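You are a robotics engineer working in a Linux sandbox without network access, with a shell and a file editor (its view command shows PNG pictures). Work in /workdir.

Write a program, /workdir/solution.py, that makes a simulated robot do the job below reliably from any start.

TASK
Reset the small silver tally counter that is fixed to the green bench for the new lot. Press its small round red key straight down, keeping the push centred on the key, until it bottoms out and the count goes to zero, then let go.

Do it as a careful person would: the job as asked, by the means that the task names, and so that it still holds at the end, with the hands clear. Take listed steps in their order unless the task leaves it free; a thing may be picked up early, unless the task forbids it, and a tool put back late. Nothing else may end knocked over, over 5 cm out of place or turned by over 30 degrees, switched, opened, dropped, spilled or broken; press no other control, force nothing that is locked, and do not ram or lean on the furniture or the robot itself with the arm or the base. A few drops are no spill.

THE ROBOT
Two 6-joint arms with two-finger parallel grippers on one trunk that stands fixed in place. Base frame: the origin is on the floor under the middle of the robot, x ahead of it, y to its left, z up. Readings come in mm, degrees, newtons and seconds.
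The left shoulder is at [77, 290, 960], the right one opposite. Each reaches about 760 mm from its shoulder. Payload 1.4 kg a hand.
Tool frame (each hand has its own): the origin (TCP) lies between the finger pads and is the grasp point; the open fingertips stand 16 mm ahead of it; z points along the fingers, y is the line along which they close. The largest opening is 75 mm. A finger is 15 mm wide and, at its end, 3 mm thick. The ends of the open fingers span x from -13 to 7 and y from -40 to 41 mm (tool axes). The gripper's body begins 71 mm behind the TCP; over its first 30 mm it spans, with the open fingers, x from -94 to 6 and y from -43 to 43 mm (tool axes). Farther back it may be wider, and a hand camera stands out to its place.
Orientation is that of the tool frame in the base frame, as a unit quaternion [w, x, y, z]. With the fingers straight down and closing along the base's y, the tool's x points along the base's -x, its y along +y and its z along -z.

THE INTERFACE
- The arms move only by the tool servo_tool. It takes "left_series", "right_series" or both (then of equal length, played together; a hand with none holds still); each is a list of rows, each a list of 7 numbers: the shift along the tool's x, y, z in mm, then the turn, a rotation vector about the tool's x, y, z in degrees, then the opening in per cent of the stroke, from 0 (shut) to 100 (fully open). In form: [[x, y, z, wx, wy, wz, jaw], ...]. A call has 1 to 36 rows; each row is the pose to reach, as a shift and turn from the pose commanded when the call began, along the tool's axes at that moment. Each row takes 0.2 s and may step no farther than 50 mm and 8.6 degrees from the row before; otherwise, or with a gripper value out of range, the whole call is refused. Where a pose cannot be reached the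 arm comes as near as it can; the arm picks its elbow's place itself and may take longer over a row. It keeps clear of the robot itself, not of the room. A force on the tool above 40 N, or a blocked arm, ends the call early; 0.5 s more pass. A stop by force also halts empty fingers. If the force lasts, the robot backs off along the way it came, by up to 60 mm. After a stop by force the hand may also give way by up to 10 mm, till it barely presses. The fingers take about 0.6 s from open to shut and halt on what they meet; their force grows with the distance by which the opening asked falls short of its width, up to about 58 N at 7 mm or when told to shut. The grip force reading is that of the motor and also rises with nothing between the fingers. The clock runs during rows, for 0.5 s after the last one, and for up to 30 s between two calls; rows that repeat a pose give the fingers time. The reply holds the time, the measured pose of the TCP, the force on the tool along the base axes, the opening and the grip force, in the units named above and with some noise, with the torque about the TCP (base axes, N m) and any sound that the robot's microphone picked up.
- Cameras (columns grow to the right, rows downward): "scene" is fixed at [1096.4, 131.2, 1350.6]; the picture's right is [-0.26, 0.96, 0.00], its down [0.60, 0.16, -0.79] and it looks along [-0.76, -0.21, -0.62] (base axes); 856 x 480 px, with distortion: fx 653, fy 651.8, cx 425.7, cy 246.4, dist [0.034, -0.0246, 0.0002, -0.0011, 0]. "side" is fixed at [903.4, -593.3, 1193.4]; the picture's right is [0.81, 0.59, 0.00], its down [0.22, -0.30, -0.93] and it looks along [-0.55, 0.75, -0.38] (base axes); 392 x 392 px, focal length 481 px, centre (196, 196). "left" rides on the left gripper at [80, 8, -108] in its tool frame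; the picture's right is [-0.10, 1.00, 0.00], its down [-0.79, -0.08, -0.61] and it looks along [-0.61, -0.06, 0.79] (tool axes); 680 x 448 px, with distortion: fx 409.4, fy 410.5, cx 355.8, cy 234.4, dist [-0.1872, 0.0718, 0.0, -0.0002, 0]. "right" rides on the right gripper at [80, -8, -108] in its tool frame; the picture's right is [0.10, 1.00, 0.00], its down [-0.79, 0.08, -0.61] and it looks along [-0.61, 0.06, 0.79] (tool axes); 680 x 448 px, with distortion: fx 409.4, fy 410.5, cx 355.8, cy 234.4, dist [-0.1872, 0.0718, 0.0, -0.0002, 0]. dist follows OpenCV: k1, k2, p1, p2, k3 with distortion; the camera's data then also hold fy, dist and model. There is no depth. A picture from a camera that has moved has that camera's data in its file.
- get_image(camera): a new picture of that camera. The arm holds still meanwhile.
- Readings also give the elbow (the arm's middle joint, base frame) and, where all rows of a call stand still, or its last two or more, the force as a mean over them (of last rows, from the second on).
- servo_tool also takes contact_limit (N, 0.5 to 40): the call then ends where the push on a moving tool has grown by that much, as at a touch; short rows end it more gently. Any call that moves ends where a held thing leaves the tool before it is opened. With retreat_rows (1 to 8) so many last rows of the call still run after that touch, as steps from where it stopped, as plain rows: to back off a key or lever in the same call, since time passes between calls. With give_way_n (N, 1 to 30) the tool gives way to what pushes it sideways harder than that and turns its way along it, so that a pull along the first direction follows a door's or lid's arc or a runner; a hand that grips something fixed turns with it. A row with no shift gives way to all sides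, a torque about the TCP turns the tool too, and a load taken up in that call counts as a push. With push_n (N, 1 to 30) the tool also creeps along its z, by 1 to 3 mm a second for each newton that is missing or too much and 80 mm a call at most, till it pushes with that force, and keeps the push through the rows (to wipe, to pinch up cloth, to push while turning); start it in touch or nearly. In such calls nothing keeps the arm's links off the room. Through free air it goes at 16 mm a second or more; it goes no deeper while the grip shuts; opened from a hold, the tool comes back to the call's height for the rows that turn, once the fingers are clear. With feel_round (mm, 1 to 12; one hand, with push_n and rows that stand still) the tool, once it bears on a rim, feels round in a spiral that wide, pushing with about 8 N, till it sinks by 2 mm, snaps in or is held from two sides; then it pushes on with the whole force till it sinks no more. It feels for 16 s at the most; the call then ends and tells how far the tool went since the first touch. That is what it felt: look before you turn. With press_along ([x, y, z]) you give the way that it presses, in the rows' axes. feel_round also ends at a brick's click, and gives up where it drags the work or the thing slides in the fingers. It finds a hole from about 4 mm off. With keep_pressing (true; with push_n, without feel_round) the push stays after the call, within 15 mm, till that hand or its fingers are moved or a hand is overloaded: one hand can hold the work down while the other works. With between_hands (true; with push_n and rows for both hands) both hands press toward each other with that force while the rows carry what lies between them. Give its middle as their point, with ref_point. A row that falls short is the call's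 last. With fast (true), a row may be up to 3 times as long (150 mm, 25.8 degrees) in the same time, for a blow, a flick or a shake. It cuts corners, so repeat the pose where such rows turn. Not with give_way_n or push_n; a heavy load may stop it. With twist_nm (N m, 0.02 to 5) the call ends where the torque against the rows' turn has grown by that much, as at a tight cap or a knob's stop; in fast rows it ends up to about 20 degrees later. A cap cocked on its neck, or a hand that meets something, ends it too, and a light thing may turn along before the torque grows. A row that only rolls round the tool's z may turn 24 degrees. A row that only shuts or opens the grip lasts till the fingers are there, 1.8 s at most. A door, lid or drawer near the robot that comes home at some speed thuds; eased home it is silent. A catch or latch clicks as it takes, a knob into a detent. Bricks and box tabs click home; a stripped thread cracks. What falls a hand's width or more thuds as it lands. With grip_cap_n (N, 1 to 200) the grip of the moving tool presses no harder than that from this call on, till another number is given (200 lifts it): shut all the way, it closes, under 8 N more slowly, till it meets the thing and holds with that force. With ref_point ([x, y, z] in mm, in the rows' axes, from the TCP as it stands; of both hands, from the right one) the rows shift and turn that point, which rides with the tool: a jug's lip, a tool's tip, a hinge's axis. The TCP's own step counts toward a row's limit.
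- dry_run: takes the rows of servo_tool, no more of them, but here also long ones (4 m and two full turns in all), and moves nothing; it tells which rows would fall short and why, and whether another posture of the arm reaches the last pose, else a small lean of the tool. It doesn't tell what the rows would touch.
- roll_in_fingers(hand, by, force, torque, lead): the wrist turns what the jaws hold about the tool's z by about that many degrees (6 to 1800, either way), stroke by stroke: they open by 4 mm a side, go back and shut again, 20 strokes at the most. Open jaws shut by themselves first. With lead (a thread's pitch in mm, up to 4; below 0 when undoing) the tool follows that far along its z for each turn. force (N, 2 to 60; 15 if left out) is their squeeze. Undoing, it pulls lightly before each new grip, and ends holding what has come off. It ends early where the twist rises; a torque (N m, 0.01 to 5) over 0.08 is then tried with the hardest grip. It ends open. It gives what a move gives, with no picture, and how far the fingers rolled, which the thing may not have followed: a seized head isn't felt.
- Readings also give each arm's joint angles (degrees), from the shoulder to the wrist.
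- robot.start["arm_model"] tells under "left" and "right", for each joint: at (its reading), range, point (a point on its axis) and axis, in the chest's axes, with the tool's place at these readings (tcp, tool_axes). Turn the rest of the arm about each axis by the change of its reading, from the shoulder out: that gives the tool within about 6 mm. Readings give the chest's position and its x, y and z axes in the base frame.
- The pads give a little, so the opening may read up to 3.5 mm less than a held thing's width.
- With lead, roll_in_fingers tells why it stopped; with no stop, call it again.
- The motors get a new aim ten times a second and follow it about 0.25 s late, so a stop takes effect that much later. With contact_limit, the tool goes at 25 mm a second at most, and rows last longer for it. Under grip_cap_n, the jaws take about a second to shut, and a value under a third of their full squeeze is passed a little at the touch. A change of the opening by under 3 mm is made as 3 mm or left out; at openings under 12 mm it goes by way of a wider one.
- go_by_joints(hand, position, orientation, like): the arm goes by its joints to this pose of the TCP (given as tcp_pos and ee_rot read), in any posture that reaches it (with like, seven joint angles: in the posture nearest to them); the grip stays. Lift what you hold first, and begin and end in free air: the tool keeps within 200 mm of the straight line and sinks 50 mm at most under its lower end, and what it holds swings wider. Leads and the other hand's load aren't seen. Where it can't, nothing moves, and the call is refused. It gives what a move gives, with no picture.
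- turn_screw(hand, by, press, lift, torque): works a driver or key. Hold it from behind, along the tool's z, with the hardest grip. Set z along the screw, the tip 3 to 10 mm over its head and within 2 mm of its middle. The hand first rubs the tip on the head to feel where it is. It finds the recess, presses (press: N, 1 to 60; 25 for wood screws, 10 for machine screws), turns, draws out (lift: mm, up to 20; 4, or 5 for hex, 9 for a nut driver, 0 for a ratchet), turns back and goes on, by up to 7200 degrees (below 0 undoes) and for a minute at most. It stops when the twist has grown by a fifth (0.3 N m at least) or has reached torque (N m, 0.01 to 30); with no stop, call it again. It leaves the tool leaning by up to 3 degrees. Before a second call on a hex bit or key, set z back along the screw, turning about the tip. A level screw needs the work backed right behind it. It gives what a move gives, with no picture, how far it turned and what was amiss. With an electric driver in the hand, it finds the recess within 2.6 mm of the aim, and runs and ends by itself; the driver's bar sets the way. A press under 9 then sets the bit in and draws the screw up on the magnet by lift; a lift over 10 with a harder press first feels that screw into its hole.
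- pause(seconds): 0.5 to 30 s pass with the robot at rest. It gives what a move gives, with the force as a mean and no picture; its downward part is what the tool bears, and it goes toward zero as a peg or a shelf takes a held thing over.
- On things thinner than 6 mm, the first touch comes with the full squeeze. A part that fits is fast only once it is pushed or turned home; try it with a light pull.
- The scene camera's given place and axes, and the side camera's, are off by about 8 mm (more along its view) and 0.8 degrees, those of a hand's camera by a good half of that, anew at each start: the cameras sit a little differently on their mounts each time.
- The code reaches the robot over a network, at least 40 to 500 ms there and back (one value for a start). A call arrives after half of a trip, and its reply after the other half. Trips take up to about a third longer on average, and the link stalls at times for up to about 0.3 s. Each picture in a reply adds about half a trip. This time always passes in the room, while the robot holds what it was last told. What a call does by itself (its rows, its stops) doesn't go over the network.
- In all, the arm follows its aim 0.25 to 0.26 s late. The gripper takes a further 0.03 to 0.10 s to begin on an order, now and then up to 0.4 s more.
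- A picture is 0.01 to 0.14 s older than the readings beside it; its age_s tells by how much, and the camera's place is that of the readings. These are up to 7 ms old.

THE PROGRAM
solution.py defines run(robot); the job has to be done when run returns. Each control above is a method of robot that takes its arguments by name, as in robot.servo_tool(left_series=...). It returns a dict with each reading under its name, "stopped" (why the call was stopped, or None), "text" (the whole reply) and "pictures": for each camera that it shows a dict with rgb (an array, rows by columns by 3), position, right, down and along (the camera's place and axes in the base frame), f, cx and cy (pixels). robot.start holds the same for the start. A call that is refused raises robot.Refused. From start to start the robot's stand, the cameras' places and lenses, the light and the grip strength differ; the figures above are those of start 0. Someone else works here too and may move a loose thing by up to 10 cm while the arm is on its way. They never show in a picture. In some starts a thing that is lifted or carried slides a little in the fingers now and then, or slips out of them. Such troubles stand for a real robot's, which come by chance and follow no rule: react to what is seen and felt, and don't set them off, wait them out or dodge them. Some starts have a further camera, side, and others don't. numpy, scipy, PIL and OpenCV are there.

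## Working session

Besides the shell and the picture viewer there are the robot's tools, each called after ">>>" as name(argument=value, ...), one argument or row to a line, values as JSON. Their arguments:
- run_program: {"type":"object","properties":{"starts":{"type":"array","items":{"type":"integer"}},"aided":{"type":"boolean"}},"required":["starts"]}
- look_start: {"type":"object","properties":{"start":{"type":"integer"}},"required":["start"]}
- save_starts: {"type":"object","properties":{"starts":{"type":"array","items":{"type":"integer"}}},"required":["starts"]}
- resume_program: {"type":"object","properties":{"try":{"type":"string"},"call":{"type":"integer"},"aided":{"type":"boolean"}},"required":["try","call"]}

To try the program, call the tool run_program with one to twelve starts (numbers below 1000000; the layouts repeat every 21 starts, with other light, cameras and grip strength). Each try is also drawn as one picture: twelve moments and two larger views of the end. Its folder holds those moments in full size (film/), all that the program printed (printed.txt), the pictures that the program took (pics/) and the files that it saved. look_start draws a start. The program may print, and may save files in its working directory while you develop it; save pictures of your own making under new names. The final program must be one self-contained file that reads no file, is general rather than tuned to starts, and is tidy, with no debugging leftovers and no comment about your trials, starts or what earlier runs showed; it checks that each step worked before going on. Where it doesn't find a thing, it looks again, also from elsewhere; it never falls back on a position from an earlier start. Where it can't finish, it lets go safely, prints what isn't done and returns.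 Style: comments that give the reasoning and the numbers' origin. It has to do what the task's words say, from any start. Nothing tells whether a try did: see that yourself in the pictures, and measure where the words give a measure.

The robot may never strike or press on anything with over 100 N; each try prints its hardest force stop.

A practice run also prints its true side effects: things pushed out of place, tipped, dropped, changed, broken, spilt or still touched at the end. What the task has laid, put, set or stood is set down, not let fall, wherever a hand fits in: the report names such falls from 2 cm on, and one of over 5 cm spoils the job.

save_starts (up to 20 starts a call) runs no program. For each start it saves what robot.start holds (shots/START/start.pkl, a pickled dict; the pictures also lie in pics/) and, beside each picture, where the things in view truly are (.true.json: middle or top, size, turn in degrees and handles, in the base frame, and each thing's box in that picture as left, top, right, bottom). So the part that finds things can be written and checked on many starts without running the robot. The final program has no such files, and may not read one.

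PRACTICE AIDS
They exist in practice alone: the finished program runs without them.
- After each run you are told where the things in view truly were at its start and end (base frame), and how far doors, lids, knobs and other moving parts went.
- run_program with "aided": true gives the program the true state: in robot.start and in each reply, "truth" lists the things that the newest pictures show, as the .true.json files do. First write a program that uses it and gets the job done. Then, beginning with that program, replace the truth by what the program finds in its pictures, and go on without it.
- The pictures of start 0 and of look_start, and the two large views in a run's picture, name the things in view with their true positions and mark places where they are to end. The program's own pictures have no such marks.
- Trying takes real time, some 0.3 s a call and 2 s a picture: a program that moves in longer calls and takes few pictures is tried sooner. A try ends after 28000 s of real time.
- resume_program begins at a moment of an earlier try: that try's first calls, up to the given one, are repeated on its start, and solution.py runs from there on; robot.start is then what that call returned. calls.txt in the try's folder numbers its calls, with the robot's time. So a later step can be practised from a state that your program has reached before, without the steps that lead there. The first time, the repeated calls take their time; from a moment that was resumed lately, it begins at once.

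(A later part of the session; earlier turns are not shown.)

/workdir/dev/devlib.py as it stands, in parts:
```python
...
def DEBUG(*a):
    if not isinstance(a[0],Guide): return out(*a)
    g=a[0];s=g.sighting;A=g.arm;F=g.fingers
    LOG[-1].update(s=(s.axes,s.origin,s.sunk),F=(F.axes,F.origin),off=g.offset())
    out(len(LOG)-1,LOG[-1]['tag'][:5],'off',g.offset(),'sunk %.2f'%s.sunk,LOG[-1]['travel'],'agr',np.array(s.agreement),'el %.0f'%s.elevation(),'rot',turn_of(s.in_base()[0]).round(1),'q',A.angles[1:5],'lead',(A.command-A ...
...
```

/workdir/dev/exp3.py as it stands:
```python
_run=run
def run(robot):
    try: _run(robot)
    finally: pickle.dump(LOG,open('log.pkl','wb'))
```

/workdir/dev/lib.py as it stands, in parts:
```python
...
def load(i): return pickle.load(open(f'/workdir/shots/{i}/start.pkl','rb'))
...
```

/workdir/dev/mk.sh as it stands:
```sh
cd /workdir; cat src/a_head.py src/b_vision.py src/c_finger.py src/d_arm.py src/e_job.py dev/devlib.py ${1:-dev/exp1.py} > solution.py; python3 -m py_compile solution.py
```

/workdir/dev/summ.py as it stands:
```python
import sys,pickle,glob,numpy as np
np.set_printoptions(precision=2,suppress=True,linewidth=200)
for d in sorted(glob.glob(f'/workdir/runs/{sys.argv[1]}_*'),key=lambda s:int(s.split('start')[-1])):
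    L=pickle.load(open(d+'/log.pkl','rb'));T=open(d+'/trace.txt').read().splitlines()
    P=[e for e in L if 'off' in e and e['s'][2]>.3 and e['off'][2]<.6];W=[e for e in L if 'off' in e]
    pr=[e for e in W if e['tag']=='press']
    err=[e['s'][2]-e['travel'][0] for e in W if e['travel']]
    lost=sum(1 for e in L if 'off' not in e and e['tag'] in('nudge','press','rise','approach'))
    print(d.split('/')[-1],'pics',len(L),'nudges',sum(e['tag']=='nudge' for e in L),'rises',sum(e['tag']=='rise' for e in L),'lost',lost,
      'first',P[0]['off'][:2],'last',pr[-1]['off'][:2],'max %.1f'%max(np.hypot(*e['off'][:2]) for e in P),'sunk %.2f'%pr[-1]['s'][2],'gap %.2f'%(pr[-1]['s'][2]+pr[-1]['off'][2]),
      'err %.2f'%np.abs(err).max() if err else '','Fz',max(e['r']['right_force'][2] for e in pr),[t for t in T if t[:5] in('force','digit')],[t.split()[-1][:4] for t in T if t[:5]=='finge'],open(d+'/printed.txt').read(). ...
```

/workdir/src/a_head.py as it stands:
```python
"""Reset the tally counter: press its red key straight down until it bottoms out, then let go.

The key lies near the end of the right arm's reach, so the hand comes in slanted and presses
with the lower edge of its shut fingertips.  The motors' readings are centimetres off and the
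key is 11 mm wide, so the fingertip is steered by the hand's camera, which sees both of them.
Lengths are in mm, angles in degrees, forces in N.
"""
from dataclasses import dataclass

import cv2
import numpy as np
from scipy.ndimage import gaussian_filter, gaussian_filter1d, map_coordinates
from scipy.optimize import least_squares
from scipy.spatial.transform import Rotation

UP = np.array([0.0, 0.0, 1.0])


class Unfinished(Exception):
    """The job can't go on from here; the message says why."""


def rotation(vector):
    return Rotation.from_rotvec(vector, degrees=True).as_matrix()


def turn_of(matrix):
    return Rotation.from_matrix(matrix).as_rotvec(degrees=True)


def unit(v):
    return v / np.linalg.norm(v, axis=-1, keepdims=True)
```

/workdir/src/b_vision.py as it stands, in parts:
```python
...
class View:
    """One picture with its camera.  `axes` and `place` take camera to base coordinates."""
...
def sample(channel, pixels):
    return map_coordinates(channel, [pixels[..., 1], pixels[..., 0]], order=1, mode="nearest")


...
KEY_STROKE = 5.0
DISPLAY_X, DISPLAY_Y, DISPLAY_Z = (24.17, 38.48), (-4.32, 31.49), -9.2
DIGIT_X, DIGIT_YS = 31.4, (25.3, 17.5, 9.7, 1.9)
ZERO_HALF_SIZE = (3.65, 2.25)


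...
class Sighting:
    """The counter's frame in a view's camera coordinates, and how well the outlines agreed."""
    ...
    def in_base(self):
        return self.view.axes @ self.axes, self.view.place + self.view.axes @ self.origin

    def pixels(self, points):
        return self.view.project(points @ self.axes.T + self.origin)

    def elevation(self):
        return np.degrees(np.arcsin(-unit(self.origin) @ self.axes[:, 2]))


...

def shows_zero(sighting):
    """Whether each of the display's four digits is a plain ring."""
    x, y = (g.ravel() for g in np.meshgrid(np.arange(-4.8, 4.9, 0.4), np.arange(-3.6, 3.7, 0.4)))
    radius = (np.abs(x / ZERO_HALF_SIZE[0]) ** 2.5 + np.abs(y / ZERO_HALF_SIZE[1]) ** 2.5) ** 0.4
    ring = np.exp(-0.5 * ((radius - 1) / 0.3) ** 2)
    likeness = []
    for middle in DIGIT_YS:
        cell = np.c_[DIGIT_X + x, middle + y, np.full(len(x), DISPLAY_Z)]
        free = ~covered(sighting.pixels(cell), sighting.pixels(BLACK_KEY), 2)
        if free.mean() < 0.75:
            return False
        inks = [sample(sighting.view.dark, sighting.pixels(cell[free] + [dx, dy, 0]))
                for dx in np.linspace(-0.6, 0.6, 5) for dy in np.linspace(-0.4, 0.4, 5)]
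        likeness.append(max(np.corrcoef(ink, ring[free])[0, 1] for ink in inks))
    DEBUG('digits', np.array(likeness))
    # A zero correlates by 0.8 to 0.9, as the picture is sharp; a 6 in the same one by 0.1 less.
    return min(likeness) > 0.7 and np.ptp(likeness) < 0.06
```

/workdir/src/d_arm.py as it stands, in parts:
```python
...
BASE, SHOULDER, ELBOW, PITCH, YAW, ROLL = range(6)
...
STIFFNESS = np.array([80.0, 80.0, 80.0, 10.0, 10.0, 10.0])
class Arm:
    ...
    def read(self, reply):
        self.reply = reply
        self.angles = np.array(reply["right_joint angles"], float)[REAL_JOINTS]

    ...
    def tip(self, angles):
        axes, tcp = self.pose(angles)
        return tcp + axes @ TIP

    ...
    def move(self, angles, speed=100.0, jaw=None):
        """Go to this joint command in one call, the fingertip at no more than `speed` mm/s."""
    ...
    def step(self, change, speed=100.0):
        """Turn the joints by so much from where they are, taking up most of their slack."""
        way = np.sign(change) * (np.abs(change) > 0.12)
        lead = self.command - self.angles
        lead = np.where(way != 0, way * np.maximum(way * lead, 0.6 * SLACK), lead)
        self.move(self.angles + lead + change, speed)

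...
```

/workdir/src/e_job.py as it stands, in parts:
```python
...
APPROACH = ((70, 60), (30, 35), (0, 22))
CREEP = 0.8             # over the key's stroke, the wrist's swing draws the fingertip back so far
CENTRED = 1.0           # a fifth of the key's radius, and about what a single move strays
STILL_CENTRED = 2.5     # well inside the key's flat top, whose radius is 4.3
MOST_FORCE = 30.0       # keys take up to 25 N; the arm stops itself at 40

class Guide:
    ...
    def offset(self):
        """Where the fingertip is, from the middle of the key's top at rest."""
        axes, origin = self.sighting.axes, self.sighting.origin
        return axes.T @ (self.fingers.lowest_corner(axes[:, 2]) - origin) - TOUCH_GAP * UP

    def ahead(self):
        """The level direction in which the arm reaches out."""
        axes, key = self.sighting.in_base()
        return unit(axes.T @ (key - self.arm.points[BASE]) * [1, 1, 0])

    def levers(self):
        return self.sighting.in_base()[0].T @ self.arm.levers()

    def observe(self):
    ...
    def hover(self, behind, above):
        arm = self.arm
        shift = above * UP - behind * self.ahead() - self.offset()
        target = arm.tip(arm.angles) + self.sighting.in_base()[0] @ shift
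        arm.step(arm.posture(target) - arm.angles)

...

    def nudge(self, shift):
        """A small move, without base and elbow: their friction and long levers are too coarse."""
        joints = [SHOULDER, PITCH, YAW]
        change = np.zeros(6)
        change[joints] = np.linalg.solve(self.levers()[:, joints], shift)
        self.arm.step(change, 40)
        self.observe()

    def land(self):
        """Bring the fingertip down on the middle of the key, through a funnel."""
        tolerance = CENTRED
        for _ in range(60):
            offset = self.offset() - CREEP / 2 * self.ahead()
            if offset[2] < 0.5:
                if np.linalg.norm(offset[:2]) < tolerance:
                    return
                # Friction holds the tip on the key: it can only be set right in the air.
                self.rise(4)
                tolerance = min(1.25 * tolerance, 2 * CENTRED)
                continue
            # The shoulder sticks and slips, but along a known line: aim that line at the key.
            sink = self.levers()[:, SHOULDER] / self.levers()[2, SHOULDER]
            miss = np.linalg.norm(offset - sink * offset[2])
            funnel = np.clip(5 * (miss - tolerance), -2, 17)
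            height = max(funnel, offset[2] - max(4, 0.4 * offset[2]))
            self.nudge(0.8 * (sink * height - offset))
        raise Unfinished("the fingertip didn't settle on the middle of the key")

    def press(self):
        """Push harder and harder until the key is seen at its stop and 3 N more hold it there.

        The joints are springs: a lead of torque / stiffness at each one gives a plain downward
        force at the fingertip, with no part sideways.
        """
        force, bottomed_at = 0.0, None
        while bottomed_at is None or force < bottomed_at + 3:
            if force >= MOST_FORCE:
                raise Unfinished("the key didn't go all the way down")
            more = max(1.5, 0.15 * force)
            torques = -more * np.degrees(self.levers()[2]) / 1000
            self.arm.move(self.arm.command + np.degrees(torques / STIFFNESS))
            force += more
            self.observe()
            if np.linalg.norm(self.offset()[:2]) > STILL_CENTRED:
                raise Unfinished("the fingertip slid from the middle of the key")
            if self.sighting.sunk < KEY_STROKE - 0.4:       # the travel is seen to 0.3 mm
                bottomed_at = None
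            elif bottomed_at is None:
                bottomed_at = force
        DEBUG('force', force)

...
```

View /workdir/dev/z.png

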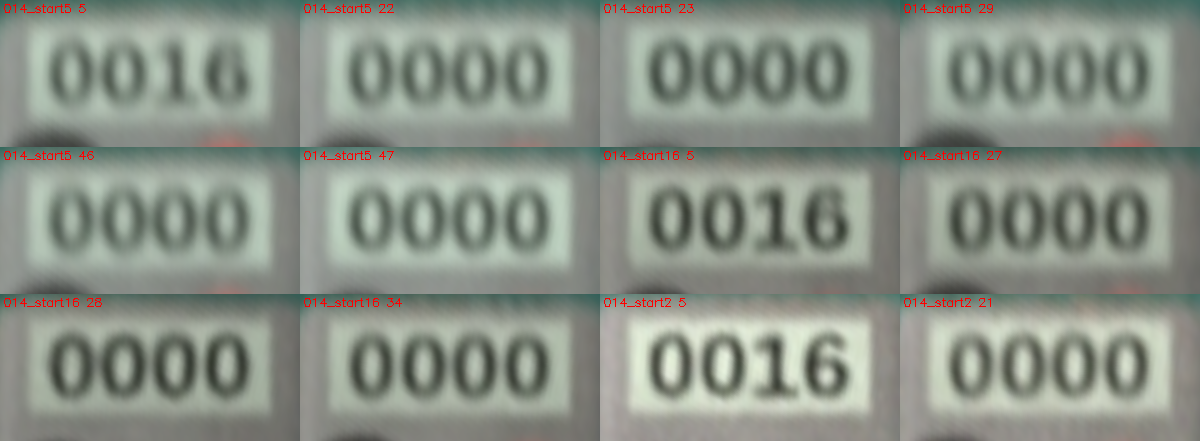

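```bash
cd /workdir && for s in 9 3 0; do sed -e 's/rot \[[^]]*\]//' runs/014_start$s/trace.txt | cut -c1-170 | tail -15; done; cat > dev/test_digits.py <<'EOF'
import sys;sys.path.insert(0,'/workdir/dev')
from lib import *
import glob
def feat(s):
    out=[]
    for cy in DIGIT_YS:
        x,y=np.meshgrid(np.linspace(-1.2,1.2,5),[-2.25,0,2.25])
        ink=sample(s.view.dark,s.pixels(np.stack([DIGIT_X+x,cy+y,np.full_like(x,DISPLAY_Z)],-1)))
        out.append((np.minimum(ink[0],ink[2])-ink[1]).min())
    x,y=np.meshgrid(np.linspace(-4,4,17),np.linspace(-2,29,80))
    ink=sample(s.view.dark,s.pixels(np.stack([DIGIT_X+x,y,np.full_like(x,DISPLAY_Z)],-1)))
    return np.array(out)/ink.std()
for f in sorted(glob.glob('runs/01[34]*/log.pkl')):
    L=pickle.load(open(f,'rb'))
    for e in L:
        if e['tag'] in('search','<genexpr>') and 'F' in e:
            s=Sighting(View(e['pic']),*e['s']);print(f[5:16],feat(s),'%.0f'%s.elevation())
EOF
python3 dev/test_digits.py
```

```text
11 nudge off [1.97 0.97 7.84] sunk 0.05 [-0.0, -0.0] agr [0.94 0.79 0.  ] el 12  q [71.2 40.6 11.5 89.8] lead [ 0.85 -0.06  0.21 -0.32] Fz 0.5
12 nudge off [-1.19  0.26  1.23] sunk 0.02 [-0.0, -0.0] agr [0.97 0.76 0.  ] el 10  q [71.4 41.1 11.7 90. ] lead [ 0.87 -0.56  0.26  0.19] Fz 0.3
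13 nudge off [0.54 0.6  1.22] sunk 0.01 [-0.0, -0.0] agr [0.96 0.66 0.  ] el 9  q [71.5 41.3 10.7 90. ] lead [ 0.72 -0.76  0.13  0.36] Fz 1.6
14 nudge off [0.3  0.05 0.16] sunk 0.05 [-0.0, -0.0] agr [0.97 0.63 0.  ] el 9  q [71.6 41.4 10.6 90.5] lead [ 0.82 -0.86  0.26 -0.02] Fz 0.5
15 press off [ 0.2   0.02 -0.44] sunk 0.45 [0.4, -0.0] agr [0.94 0.66 0.  ] el 8  q [71.6 41.7 10.5 90.4] lead [ 1.56 -0.69  2.02  0.29] Fz 2.6
16 press off [ 0.   -0.11 -1.54] sunk 1.48 [1.4, -0.0] agr [0.93 0.67 0.  ] el 8  q [71.8 41.4 10.9 90.6] lead [2.11 0.09 3.28 0.31] Fz 4.3
17 press off [-2.14 -0.26 -4.46] sunk 4.36 [4.5, -0.0] agr [1.   0.67 0.  ] el 7  q [72.3 40.8 11.5 90.5] lead [2.35 1.16 4.32 0.63] Fz 4.1
18 press off [-2.41 -0.3  -5.  ] sunk 4.77 [5.0, -0.0] agr [0.95 0.75 0.  ] el 7  q [72.4 40.9 11.4 90.6] lead [2.99 1.53 6.07 0.76] Fz 7.3
19 press off [-2.37 -0.31 -4.99] sunk 4.82 [5.0, -0.0] agr [1.   0.77 0.  ] el 7  q [72.3 41.1 11.4 90.6] lead [3.84 1.81 7.72 0.98] Fz 7.4
20 press off [-1.92 -0.33 -5.13] sunk 4.90 [5.0, -0.0] agr [1.   0.66 0.  ] el 7  q [72.  42.2 10.5 90.5] lead [ 4.88  1.18 10.27  1.31] Fz 7.4
force 9.0
21 rise off [ 0.73 -0.31  5.22] sunk 0.09 [-0.0, -0.0] agr [0.97 0.77 0.  ] el 11  q [71.  41.  11.5 90.4] lead [-1.91  1.2  -1.    0.1 ] Fz -3.0
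22 rise off [ 4.57  0.44 23.37] sunk 0.06 [-0.0, -0.0] agr [1.   0.85 1.  ] el 17  q [69.5 41.1 11.3 90.3] lead [-1.71  1.1  -0.8   0.2 ] Fz -1.2
23 <gene off [-110.01  -28.15  105.57] sunk 0.00 [-0.0, -0.0] agr [1.   1.   0.98] el 33  q [42.7 62.7 32.5 89.9] lead [-0.76 -0.06  0.63 -0.11] Fz 0.7
digits [0.81 0.79 0.78 0.84]
11 nudge off [ 1.46 -0.16  6.53] sunk 0.12 [-0.0, -0.0] agr [1.   0.78 0.  ] el 11  q [70.  41.2 12.4 90.6] lead [ 1.05 -0.66  0.35  0.1 ] Fz 1.8
12 nudge off [2.89 0.68 7.2 ] sunk 0.12 [-0.0, -0.0] agr [1.   0.78 0.  ] el 11  q [70.2 41.1 11.8 90.4] lead [ 1.17 -0.56  0.08 -0.17] Fz 1.6
13 nudge off [1.28 1.19 2.95] sunk 0.10 [-0.0, -0.0] agr [1.   0.72 0.  ] el 10  q [70.5 41.  12.1 90.2] lead [ 1.06 -0.46  0.35 -0.03] Fz 0.7
14 nudge off [0.71 0.88 0.41] sunk 0.17 [-0.0, -0.0] agr [1.   0.65 0.  ] el 9  q [71.1 40.1 12.9 90.5] lead [ 0.62  0.44 -0.24  0.1 ] Fz 0.8
15 press off [-0.95  0.79 -1.36] sunk 1.47 [1.4, -0.0] agr [0.95 0.76 0.  ] el 7  q [71.3 40.3 12.7 90.5] lead [1.16 0.71 1.55 0.25] Fz 2.5
16 press off [-1.79  0.73 -3.98] sunk 3.91 [4.1, -0.0] agr [1.   0.78 0.  ] el 6  q [71.4 40.7 12.2 90.5] lead [1.8  0.77 3.67 0.4 ] Fz 3.3
17 press off [-1.59  0.72 -3.32] sunk 3.26 [3.4, -0.0] agr [1.  0.8 0. ] el 6  q [71.5 40.5 12.6 90.6] lead [2.44 1.44 4.89 0.44] Fz 5.1
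18 press off [-1.82  0.63 -5.1 ] sunk 4.84 [5.0, -0.0] agr [1.   0.73 0.  ] el 6  q [71.7 40.7 12.3 90.6] lead [2.98 1.71 6.81 0.58] Fz 5.9
19 press off [-1.78  0.64 -5.07] sunk 4.87 [5.0, -0.0] agr [1.   0.74 0.  ] el 6  q [71.7 40.8 12.4 90.6] lead [3.72 2.08 8.32 0.73] Fz 6.1
20 press off [-1.8   0.64 -5.09] sunk 4.86 [5.0, -0.0] agr [1.   0.74 0.  ] el 6  q [71.8 40.5 12.8 90.6] lead [4.36 2.85 9.54 0.88] Fz 6.7
force 9.0
21 rise off [ 2.61  1.22 13.11] sunk 0.08 [-0.0, -0.0] agr [1.  0.8 0. ] el 13  q [69.5 40.8 12.6 90.5] lead [-1.21 -0.3   0.2   0.1 ] Fz -2.2
22 rise off [ 4.35  1.51 23.48] sunk 0.11 [-0.0, -0.0] agr [1.   0.87 1.  ] el 17  q [68.7 40.7 12.8 90.5] lead [-1.06 -0.2   0.    0.1 ] Fz -1.4
23 <gene off [-110.22  -31.8   100.06] sunk 0.00 [-0.0, -0.0] agr [1. 1. 1.] el 33  q [42.2 63.2 32.5 89.8] lead [-0.77 -0.01  0.69 -0.01] Fz 2.0
digits [0.86 0.86 0.88 0.86]
13 nudge off [ 0.63 -0.15  2.06] sunk 0.02 [-0.0, -0.0] agr [0.95 0.76 0.  ] el 11  q [73.  39.3 12.7 89.6] lead [ 0.78 -0.04  0.06  0.26] Fz 1.8
14 nudge off [ 0.12 -0.21 -0.02] sunk 0.02 [-0.0, -0.0] agr [0.86 0.74 0.  ] el 10  q [73.3 39.2 12.7 89.6] lead [0.77 0.06 0.   0.2 ] Fz 0.0
15 press off [ 0.1  -0.25 -1.14] sunk 1.00 [1.0, -0.0] agr [0.93 0.66 0.  ] el 10  q [73.4 39.4 12.6 89.6] lead [1.41 0.34 1.79 0.4 ] Fz 1.8
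16 press off [-0.4  -0.31 -2.89] sunk 2.70 [2.7, -0.0] agr [0.95 0.62 0.  ] el 9  q [73.7 39.1 13.  89.6] lead [1.86 1.12 3.08 0.61] Fz 4.5
17 press off [-0.62 -0.31 -3.63] sunk 3.37 [3.5, -0.0] agr [0.93 0.62 0.  ] el 9  q [73.7 39.3 12.7 89.8] lead [2.61 1.4  5.05 0.62] Fz 5.3
18 press off [ 0.78 -0.44 -5.79] sunk 5.26 [5.0, -0.0] agr [1.   0.55 0.  ] el 9  q [73.8 39.7 12.2 89.8] lead [3.26 1.48 7.23 0.82] Fz 6.8
19 press off [ 0.72 -0.44 -5.81] sunk 5.28 [5.0, -0.0] agr [1.   0.55 0.  ] el 10  q [73.8 39.7 12.4 89.9] lead [4.   1.95 8.67 0.93] Fz 7.8
20 press off [-0.4  -0.42 -5.57] sunk 5.20 [5.0, -0.0] agr [1.   0.56 0.  ] el 9  q [73.8 39.9 12.3 90. ] lead [ 4.74  2.22 10.4   1.04] Fz 7.8
force 9.0
21 rise off [ 3.33  0.2  13.05] sunk 0.06 [-0.0, -0.0] agr [0.98 0.72 1.  ] el 15  q [72.  39.5 12.5 89.7] lead [-1.45  0.4  -0.2   0.3 ] Fz -3.1
22 rise off [ 4.25  0.4  20.77] sunk 0.16 [-0.0, -0.0] agr [1.   0.95 1.  ] el 18  q [71.4 39.4 12.6 89.7] lead [-1.51  0.5  -0.3   0.3 ] Fz -1.2
23 <gene off [-101.38  -27.45  114.4 ] sunk 0.00 [-0.0, -0.0] agr [1.   1.   0.98] el 36  q [43.9 61.2 31.8 90.1] lead [-0.84  0.46  0.85  0.2 ] Fz 1.1
digits [0.83 0.79 0.8  0.85]
24 <gene off [-93.07 -26.54 117.44] sunk -0.01 [-0.0, -0.0] agr [1. 1. 1.] el 38  q [47.8 53.3 36.8 90.2] lead [ 1.27 -1.26  1.06  0.  ] Fz -1.2
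digits [0.86 0.82 0.81 0.86]
013_start1/ [ 2.66  2.79 -3.6   0.05] 34
013_start1/ [2.85 3.16 3.08 3.17] 36
013_start1/ [3.11 3.11 2.91 3.13] 35
013_start1/ [2.99 3.13 3.   3.05] 36
013_start1/ [2.81 2.72 2.83 2.93] 34
013_start10 [ 2.3   2.32 -3.51 -0.29] 30
013_start10 [ 2.17  2.63 -3.6  -0.03] 28
013_start10 [2.84 2.71 3.15 2.97] 35
013_start15 [ 2.85  2.74 -3.56 -0.49] 37
013_start15 [2.83 2.64 2.88 3.04] 35
013_start7/ [ 2.24  2.44 -3.6  -0.28] 32
013_start7/ [3.02 2.61 2.86 2.72] 34
013_start7/ [2.55 2.97 2.88 2.58] 35
014_start0/ [ 2.38  2.59 -3.72 -0.23] 31
014_start0/ [2.87 2.71 2.93 2.94] 36
014_start0/ [2.91 2.97 2.67 2.57] 38
014_start12 [ 2.71  3.09 -3.61 -0.38] 36
014_start12 [2.99 3.18 3.05 2.91] 35
014_start13 [ 3.08  3.   -3.41 -0.34] 32
014_start13 [2.77 2.77 2.61 2.92] 34
014_start16 [ 2.35  2.69 -3.73 -0.23] 35
014_start16 [2.64 2.94 2.6  2.74] 33
014_start16 [2.54 2.86 2.73 3.27] 38
014_start16 [2.97 2.98 2.77 2.9 ] 35
014_start18 [ 2.86  2.89 -3.43 -0.11] 34
014_start18 [2.38 2.36 2.77 2.65] 32
014_start2/ [ 3.02  2.99 -3.47 -0.63] 41
014_start2/ [2.62 2.93 2.74 3.09] 35
014_start3/ [ 2.8   3.01 -3.33 -0.12] 34
014_start3/ [2.88 2.72 2.83 2.81] 33
014_start5/ [ 1.73  1.96 -3.47 -0.28] 32
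014_start5/ [2.22 2.39 2.33 2.27] 33
014_start5/ [2.9  2.67 2.35 2.6 ] 37
014_start5/ [2.37 2.44 2.14 2.61] 31
014_start5/ [2.1  2.55 2.27 2.37] 33
014_start5/ [2.73 2.89 2.33 2.66] 36
014_start5/ [2.71 2.11 2.26 2.57] 31
014_start5/ [2.02 2.42 2.17 2.35] 33
014_start5/ [3.06 2.73 2.76 2.69] 36
014_start5/ [2.28 2.5  2.54 2.61] 31
014_start5/ [2.32 2.38 2.52 2.32] 33
014_start5/ [2.89 2.96 2.48 2.7 ] 36
014_start8/ [ 2.08  2.22 -3.61 -0.2 ] 36
014_start8/ [2.36 2.43 2.49 2.69] 34
014_start9/ [ 2.45  2.66 -3.81 -0.05] 34
014_start9/ [2.77 2.64 2.77 2.47] 33
```

```bash
cd /workdir && python3 - <<'EOF'
p='src/b_vision.py';s=open(p).read()
i=s.index('def shows_zero')
s=s[:i]+'''def shows_zero(sighting):
    """Whether all four digits are hollow, with a stroke on either side, as only a zero is."""
    def ink(xs, ys):
        x, y = np.meshgrid(DIGIT_X + xs, ys)
        points = np.stack([x, y, np.full_like(x, DISPLAY_Z)], -1)
        return sample(sighting.view.dark, sighting.pixels(points))

    contrast = ink(np.linspace(-4, 4, 17), np.linspace(DIGIT_YS[0] - 4, DIGIT_YS[-1] + 4, 80)).std()
    hollows = []
    for y in DIGIT_YS:
        left, middle, right = ink(np.linspace(-1.2, 1.2, 5), y + np.array([-0.5, 0, 0.5]) * DIGIT_WIDTH)
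        hollows.append(np.min(np.minimum(left, right) - middle))
    DEBUG('digits', np.array(hollows) / contrast)
    # A zero's middle is 2 to 3 such contrasts paler than its sides; a bar or stem leaves none.
    return min(hollows) > contrast


'''
s=s.replace('''DIGIT_X, DIGIT_YS = 31.4, (25.3, 17.5, 9.7, 1.9)
ZERO_HALF_SIZE = (3.65, 2.25)
''','''DIGIT_X, DIGIT_YS, DIGIT_WIDTH = 31.4, (1.9, 9.7, 17.5, 25.3), 4.5
''')
open(p,'w').write(s)
p='src/e_job.py';s=open(p).read()
s=s.replace('''CREEP = 0.8             # over the key's stroke, the wrist's swing draws the fingertip back so far
''','')
s=s.replace("offset = self.offset() - CREEP / 2 * self.ahead()","offset = self.offset()")
s=s.replace('''    def ahead(self):
        """The level direction in which the arm reaches out."""
        axes, key = self.sighting.in_base()
        return unit(axes.T @ (key - self.arm.points[BASE]) * [1, 1, 0])

''','')
s=s.replace('''        shift = above * UP - behind * self.ahead() - self.offset()
        target = arm.tip(arm.angles) + self.sighting.in_base()[0] @ shift
''','''        axes, key = self.sighting.in_base()
        ahead = unit(axes.T @ (key - arm.points[BASE]) * [1, 1, 0])
        target = arm.tip(arm.angles) + axes @ (above * UP - behind * ahead - self.offset())
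''')
s=s.replace('''    def nudge(self, shift):
        """A small move, without base and elbow: their friction and long levers are too coarse."""
        joints = [SHOULDER, PITCH, YAW]
        change = np.zeros(6)
        change[joints] = np.linalg.solve(self.levers()[:, joints], shift)
        self.arm.step(change, 40)
        self.observe()
''','''    def turns_for(self, shift):
        """Joint turns for a small shift, without base and elbow, which move too coarsely."""
        joints = [SHOULDER, PITCH, YAW]
        turns = np.zeros(6)
        turns[joints] = np.linalg.solve(self.levers()[:, joints], shift)
        return turns
''')
s=s.replace('''            self.nudge(0.8 * (sink * height - offset))
''','''            self.arm.step(self.turns_for(0.8 * (sink * height - offset)), FINE_SPEED)
            self.observe()
''')
s=s.replace('''MOST_FORCE = 30.0 ''','''FINE_SPEED = 40.0       # mm/s
MOST_FORCE = 30.0 ''')
s=s.replace('''        The joints are springs: a lead of torque / stiffness at each one gives a plain downward
        force at the fingertip, with no part sideways.
        """
        force, bottomed_at = 0.0, None
''','''        The joints are springs.  The command is the posture at the bottom of the stroke, plus a
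        lead of torque / stiffness at each joint: a plain downward force, with no part sideways.
        """
        command = self.arm.command + self.turns_for(-KEY_STROKE * UP - self.offset())
        force, bottomed_at = 0.0, None
''')
s=s.replace('''            self.arm.move(self.arm.command + np.degrees(torques / STIFFNESS))
            force += more
''','''            command = command + np.degrees(torques / STIFFNESS)
            force += more
            self.arm.move(command)
''')
open(p,'w').write(s)
EOF
sed -i "s/'nudge'/'land'/g" dev/summ.py dev/replay2.py dev/lost.py
sh dev/mk.sh dev/exp3.py
```

```text
(no output)
```

>>> run_program(
  starts=[3,5,9,11,17,19,20,21],
  aided=true,
)

```text
start 3: the program ran to its end; ended at 57 s after 51 calls; force stops 0; side effects: none; picture: runs/015_start3/film.png
truly, at the start (base frame, mm): zero key middle [737.0, -84.0, 824.0], slid to -0.0 (shut 0.0, open 5.0)
truly, at the end (base frame, mm): zero key middle [737.0, -84.0, 824.0], slid to -0.0 (shut 0.0, open 5.0)
truly, parts that move: zero key slides from 0 (shut) to 5 (open) mm: -0 at the start, -0 to 5 on the way, -0 at the end; count key slides from 0 (shut) to 5 (open) mm: -0 at the start, -0 to -0 on the way, -0 at the end; top drawer slides from 0 (shut) to 380 (open) mm: 0 at the start, 0 to 0 on the way, 0 at the end; kitchen scale tare button slides from 0 (shut) to 2 (open) mm: -0 at the start, -0 to -0 on the way, -0 at the end; small spray bottle trigger turns from 0 (shut) to 20 (open) degrees: -0 at the start, -0 to -0 on the way, -0 at the end; middle drawer slides from 0 (shut) to 380 (open) mm: 0 at the start, 0 to 0 on the way, 0 at the end
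The counter is reset and shows 0000.

start 5: the program ran to its end; ended at 61 s after 66 calls; force stops 0; side effects: none; picture: runs/015_start5/film.png
truly, at the start (base frame, mm): zero key middle [687.0, -34.0, 824.0], slid to -0.0 (shut 0.0, open 5.0); count key middle [687.0, -9.0, 824.0], slid to -0.0 (shut 0.0, open 5.0); top drawer middle [576.0, 225.0, 650.0], slid to 0.0 (shut 0.0, open 380.0)
truly, at the end (base frame, mm): zero key middle [687.0, -34.0, 824.0], slid to -0.0 (shut 0.0, open 5.0); count key middle [687.0, -9.0, 824.0], slid to -0.0 (shut 0.0, open 5.0); top drawer middle [576.0, 225.0, 650.0], slid to 0.0 (shut 0.0, open 380.0)
truly, parts that move: zero key slides from 0 (shut) to 5 (open) mm: -0 at the start, -0 to 5 on the way, -0 at the end; count key slides from 0 (shut) to 5 (open) mm: -0 at the start, -0 to -0 on the way, -0 at the end; top drawer slides from 0 (shut) to 380 (open) mm: 0 at the start, 0 to 0 on the way, 0 at the end; kitchen scale tare button slides from 0 (shut) to 2 (open) mm: -0 at the start, -0 to -0 on the way, -0 at the end; small spray bottle trigger turns from 0 (shut) to 20 (open) degrees: -0 at the start, -0 to -0 on the way, -0 at the end; middle drawer slides from 0 (shut) to 380 (open) mm: 0 at the start, 0 to 0 on the way, 0 at the end
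The counter is reset and shows 0000.

start 9: the program ran to its end; ended at 45 s after 53 calls; force stops 0; side effects: none; picture: runs/015_start9/film.png
truly, at the start (base frame, mm): zero key middle [737.0, -84.0, 824.0], slid to -0.0 (shut 0.0, open 5.0); count key middle [737.0, -59.0, 824.0], slid to -0.0 (shut 0.0, open 5.0)
truly, at the end (base frame, mm): zero key middle [737.0, -84.0, 824.0], slid to -0.0 (shut 0.0, open 5.0); count key middle [737.0, -59.0, 824.0], slid to -0.0 (shut 0.0, open 5.0); hand brush middle [770.0, -360.0, 919.0], turned -87.0 degrees
truly, parts that move: zero key slides from 0 (shut) to 5 (open) mm: -0 at the start, -0 to 5 on the way, -0 at the end; count key slides from 0 (shut) to 5 (open) mm: -0 at the start, -0 to -0 on the way, -0 at the end; top drawer slides from 0 (shut) to 380 (open) mm: 0 at the start, 0 to 0 on the way, 0 at the end; kitchen scale tare button slides from 0 (shut) to 2 (open) mm: -0 at the start, -0 to -0 on the way, -0 at the end; small spray bottle trigger turns from 0 (shut) to 20 (open) degrees: -0 at the start, -0 to -0 on the way, -0 at the end; middle drawer slides from 0 (shut) to 380 (open) mm: 0 at the start, 0 to 0 on the way, 0 at the end
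The counter is reset and shows 0000.

start 11: the program ran to its end; ended at 56 s after 47 calls; force stops 0; side effects: none; picture: runs/015_start11/film.png
truly, at the start (base frame, mm): zero key middle [687.0, -34.0, 824.0], slid to -0.0 (shut 0.0, open 5.0); top drawer middle [576.0, 225.0, 650.0], slid to 0.0 (shut 0.0, open 380.0); count key middle [687.0, -9.0, 824.0], slid to -0.0 (shut 0.0, open 5.0)
truly, at the end (base frame, mm): zero key middle [687.0, -34.0, 824.0], slid to -0.0 (shut 0.0, open 5.0); top drawer middle [576.0, 225.0, 650.0], slid to 0.0 (shut 0.0, open 380.0); count key middle [687.0, -9.0, 824.0], slid to -0.0 (shut 0.0, open 5.0)
truly, parts that move: zero key slides from 0 (shut) to 5 (open) mm: -0 at the start, -0 to 5 on the way, -0 at the end; top drawer slides from 0 (shut) to 380 (open) mm: 0 at the start, 0 to 0 on the way, 0 at the end; count key slides from 0 (shut) to 5 (open) mm: -0 at the start, -0 to -0 on the way, -0 at the end; kitchen scale tare button slides from 0 (shut) to 2 (open) mm: -0 at the start, -0 to -0 on the way, -0 at the end; small spray bottle trigger turns from 0 (shut) to 20 (open) degrees: -0 at the start, -0 to -0 on the way, -0 at the end; middle drawer slides from 0 (shut) to 380 (open) mm: 0 at the start, 0 to 0 on the way, 0 at the end
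The counter is reset and shows 0000.

start 17: the program ran to its end; ended at 51 s after 60 calls; force stops 0; side effects: none; picture: runs/015_start17/film.png
truly, at the start (base frame, mm): zero key middle [687.0, -34.0, 824.0], slid to -0.0 (shut 0.0, open 5.0)
truly, at the end (base frame, mm): zero key middle [687.0, -34.0, 824.0], slid to -0.0 (shut 0.0, open 5.0)
truly, parts that move: zero key slides from 0 (shut) to 5 (open) mm: -0 at the start, -0 to 5 on the way, -0 at the end; count key slides from 0 (shut) to 5 (open) mm: -0 at the start, -0 to -0 on the way, -0 at the end; top drawer slides from 0 (shut) to 380 (open) mm: 0 at the start, 0 to 0 on the way, 0 at the end; kitchen scale tare button slides from 0 (shut) to 2 (open) mm: -0 at the start, -0 to -0 on the way, -0 at the end; small spray bottle trigger turns from 0 (shut) to 20 (open) degrees: -0 at the start, -0 to -0 on the way, -0 at the end; middle drawer slides from 0 (shut) to 380 (open) mm: 0 at the start, 0 to 0 on the way, 0 at the end
The counter is reset and shows 0000.

start 19: the program ran to its end; ended at 55 s after 67 calls; force stops 0; side effects: none; picture: runs/015_start19/film.png
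truly, at the start (base frame, mm): zero key middle [687.0, -34.0, 824.0], slid to -0.0 (shut 0.0, open 5.0)
truly, at the end (base frame, mm): zero key middle [687.0, -34.0, 824.0], slid to -0.0 (shut 0.0, open 5.0)
truly, parts that move: zero key slides from 0 (shut) to 5 (open) mm: -0 at the start, -0 to 5 on the way, -0 at the end; count key slides from 0 (shut) to 5 (open) mm: -0 at the start, -0 to -0 on the way, -0 at the end; top drawer slides from 0 (shut) to 380 (open) mm: 0 at the start, 0 to 0 on the way, 0 at the end; kitchen scale tare button slides from 0 (shut) to 2 (open) mm: -0 at the start, -0 to -0 on the way, -0 at the end; small spray bottle trigger turns from 0 (shut) to 20 (open) degrees: -0 at the start, -0 to -0 on the way, -0 at the end; middle drawer slides from 0 (shut) to 380 (open) mm: 0 at the start, 0 to 0 on the way, 0 at the end
The counter is reset and shows 0000.

start 20: the program ran to its end; ended at 66 s after 72 calls; force stops 0; side effects: none; picture: runs/015_start20/film.png
truly, at the start (base frame, mm): zero key middle [687.0, -34.0, 824.0], slid to -0.0 (shut 0.0, open 5.0); count key middle [687.0, -9.0, 824.0], slid to -0.0 (shut 0.0, open 5.0); top drawer middle [576.0, 225.0, 650.0], slid to 0.0 (shut 0.0, open 380.0)
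truly, at the end (base frame, mm): zero key middle [687.0, -34.0, 824.0], slid to -0.0 (shut 0.0, open 5.0); count key middle [687.0, -9.0, 824.0], slid to -0.0 (shut 0.0, open 5.0); top drawer middle [576.0, 225.0, 650.0], slid to 0.0 (shut 0.0, open 380.0)
truly, parts that move: zero key slides from 0 (shut) to 5 (open) mm: -0 at the start, -0 to 5 on the way, -0 at the end; count key slides from 0 (shut) to 5 (open) mm: -0 at the start, -0 to -0 on the way, -0 at the end; top drawer slides from 0 (shut) to 380 (open) mm: 0 at the start, 0 to 0 on the way, 0 at the end; kitchen scale tare button slides from 0 (shut) to 2 (open) mm: -0 at the start, -0 to -0 on the way, -0 at the end; small spray bottle trigger turns from 0 (shut) to 20 (open) degrees: -0 at the start, -0 to -0 on the way, -0 at the end; middle drawer slides from 0 (shut) to 380 (open) mm: 0 at the start, 0 to 0 on the way, 0 at the end
The counter is reset and shows 0000.

start 21: the program ran to its end; ended at 102 s after 94 calls; force stops 0; side effects: none; picture: runs/015_start21/film.png
truly, at the start (base frame, mm): zero key middle [737.0, -84.0, 824.0], slid to -0.0 (shut 0.0, open 5.0)
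truly, at the end (base frame, mm): zero key middle [737.0, -84.0, 824.0], slid to -0.0 (shut 0.0, open 5.0)
truly, parts that move: zero key slides from 0 (shut) to 5 (open) mm: -0 at the start, -0 to 5 on the way, -0 at the end; count key slides from 0 (shut) to 5 (open) mm: -0 at the start, -0 to -0 on the way, -0 at the end; top drawer slides from 0 (shut) to 380 (open) mm: 0 at the start, 0 to 0 on the way, 0 at the end; kitchen scale tare button slides from 0 (shut) to 2 (open) mm: -0 at the start, -0 to -0 on the way, -0 at the end; small spray bottle trigger turns from 0 (shut) to 20 (open) degrees: -0 at the start, -0 to -0 on the way, -0 at the end; middle drawer slides from 0 (shut) to 380 (open) mm: 0 at the start, 0 to 0 on the way, 0 at the end
The counter is reset and shows 0000.
```

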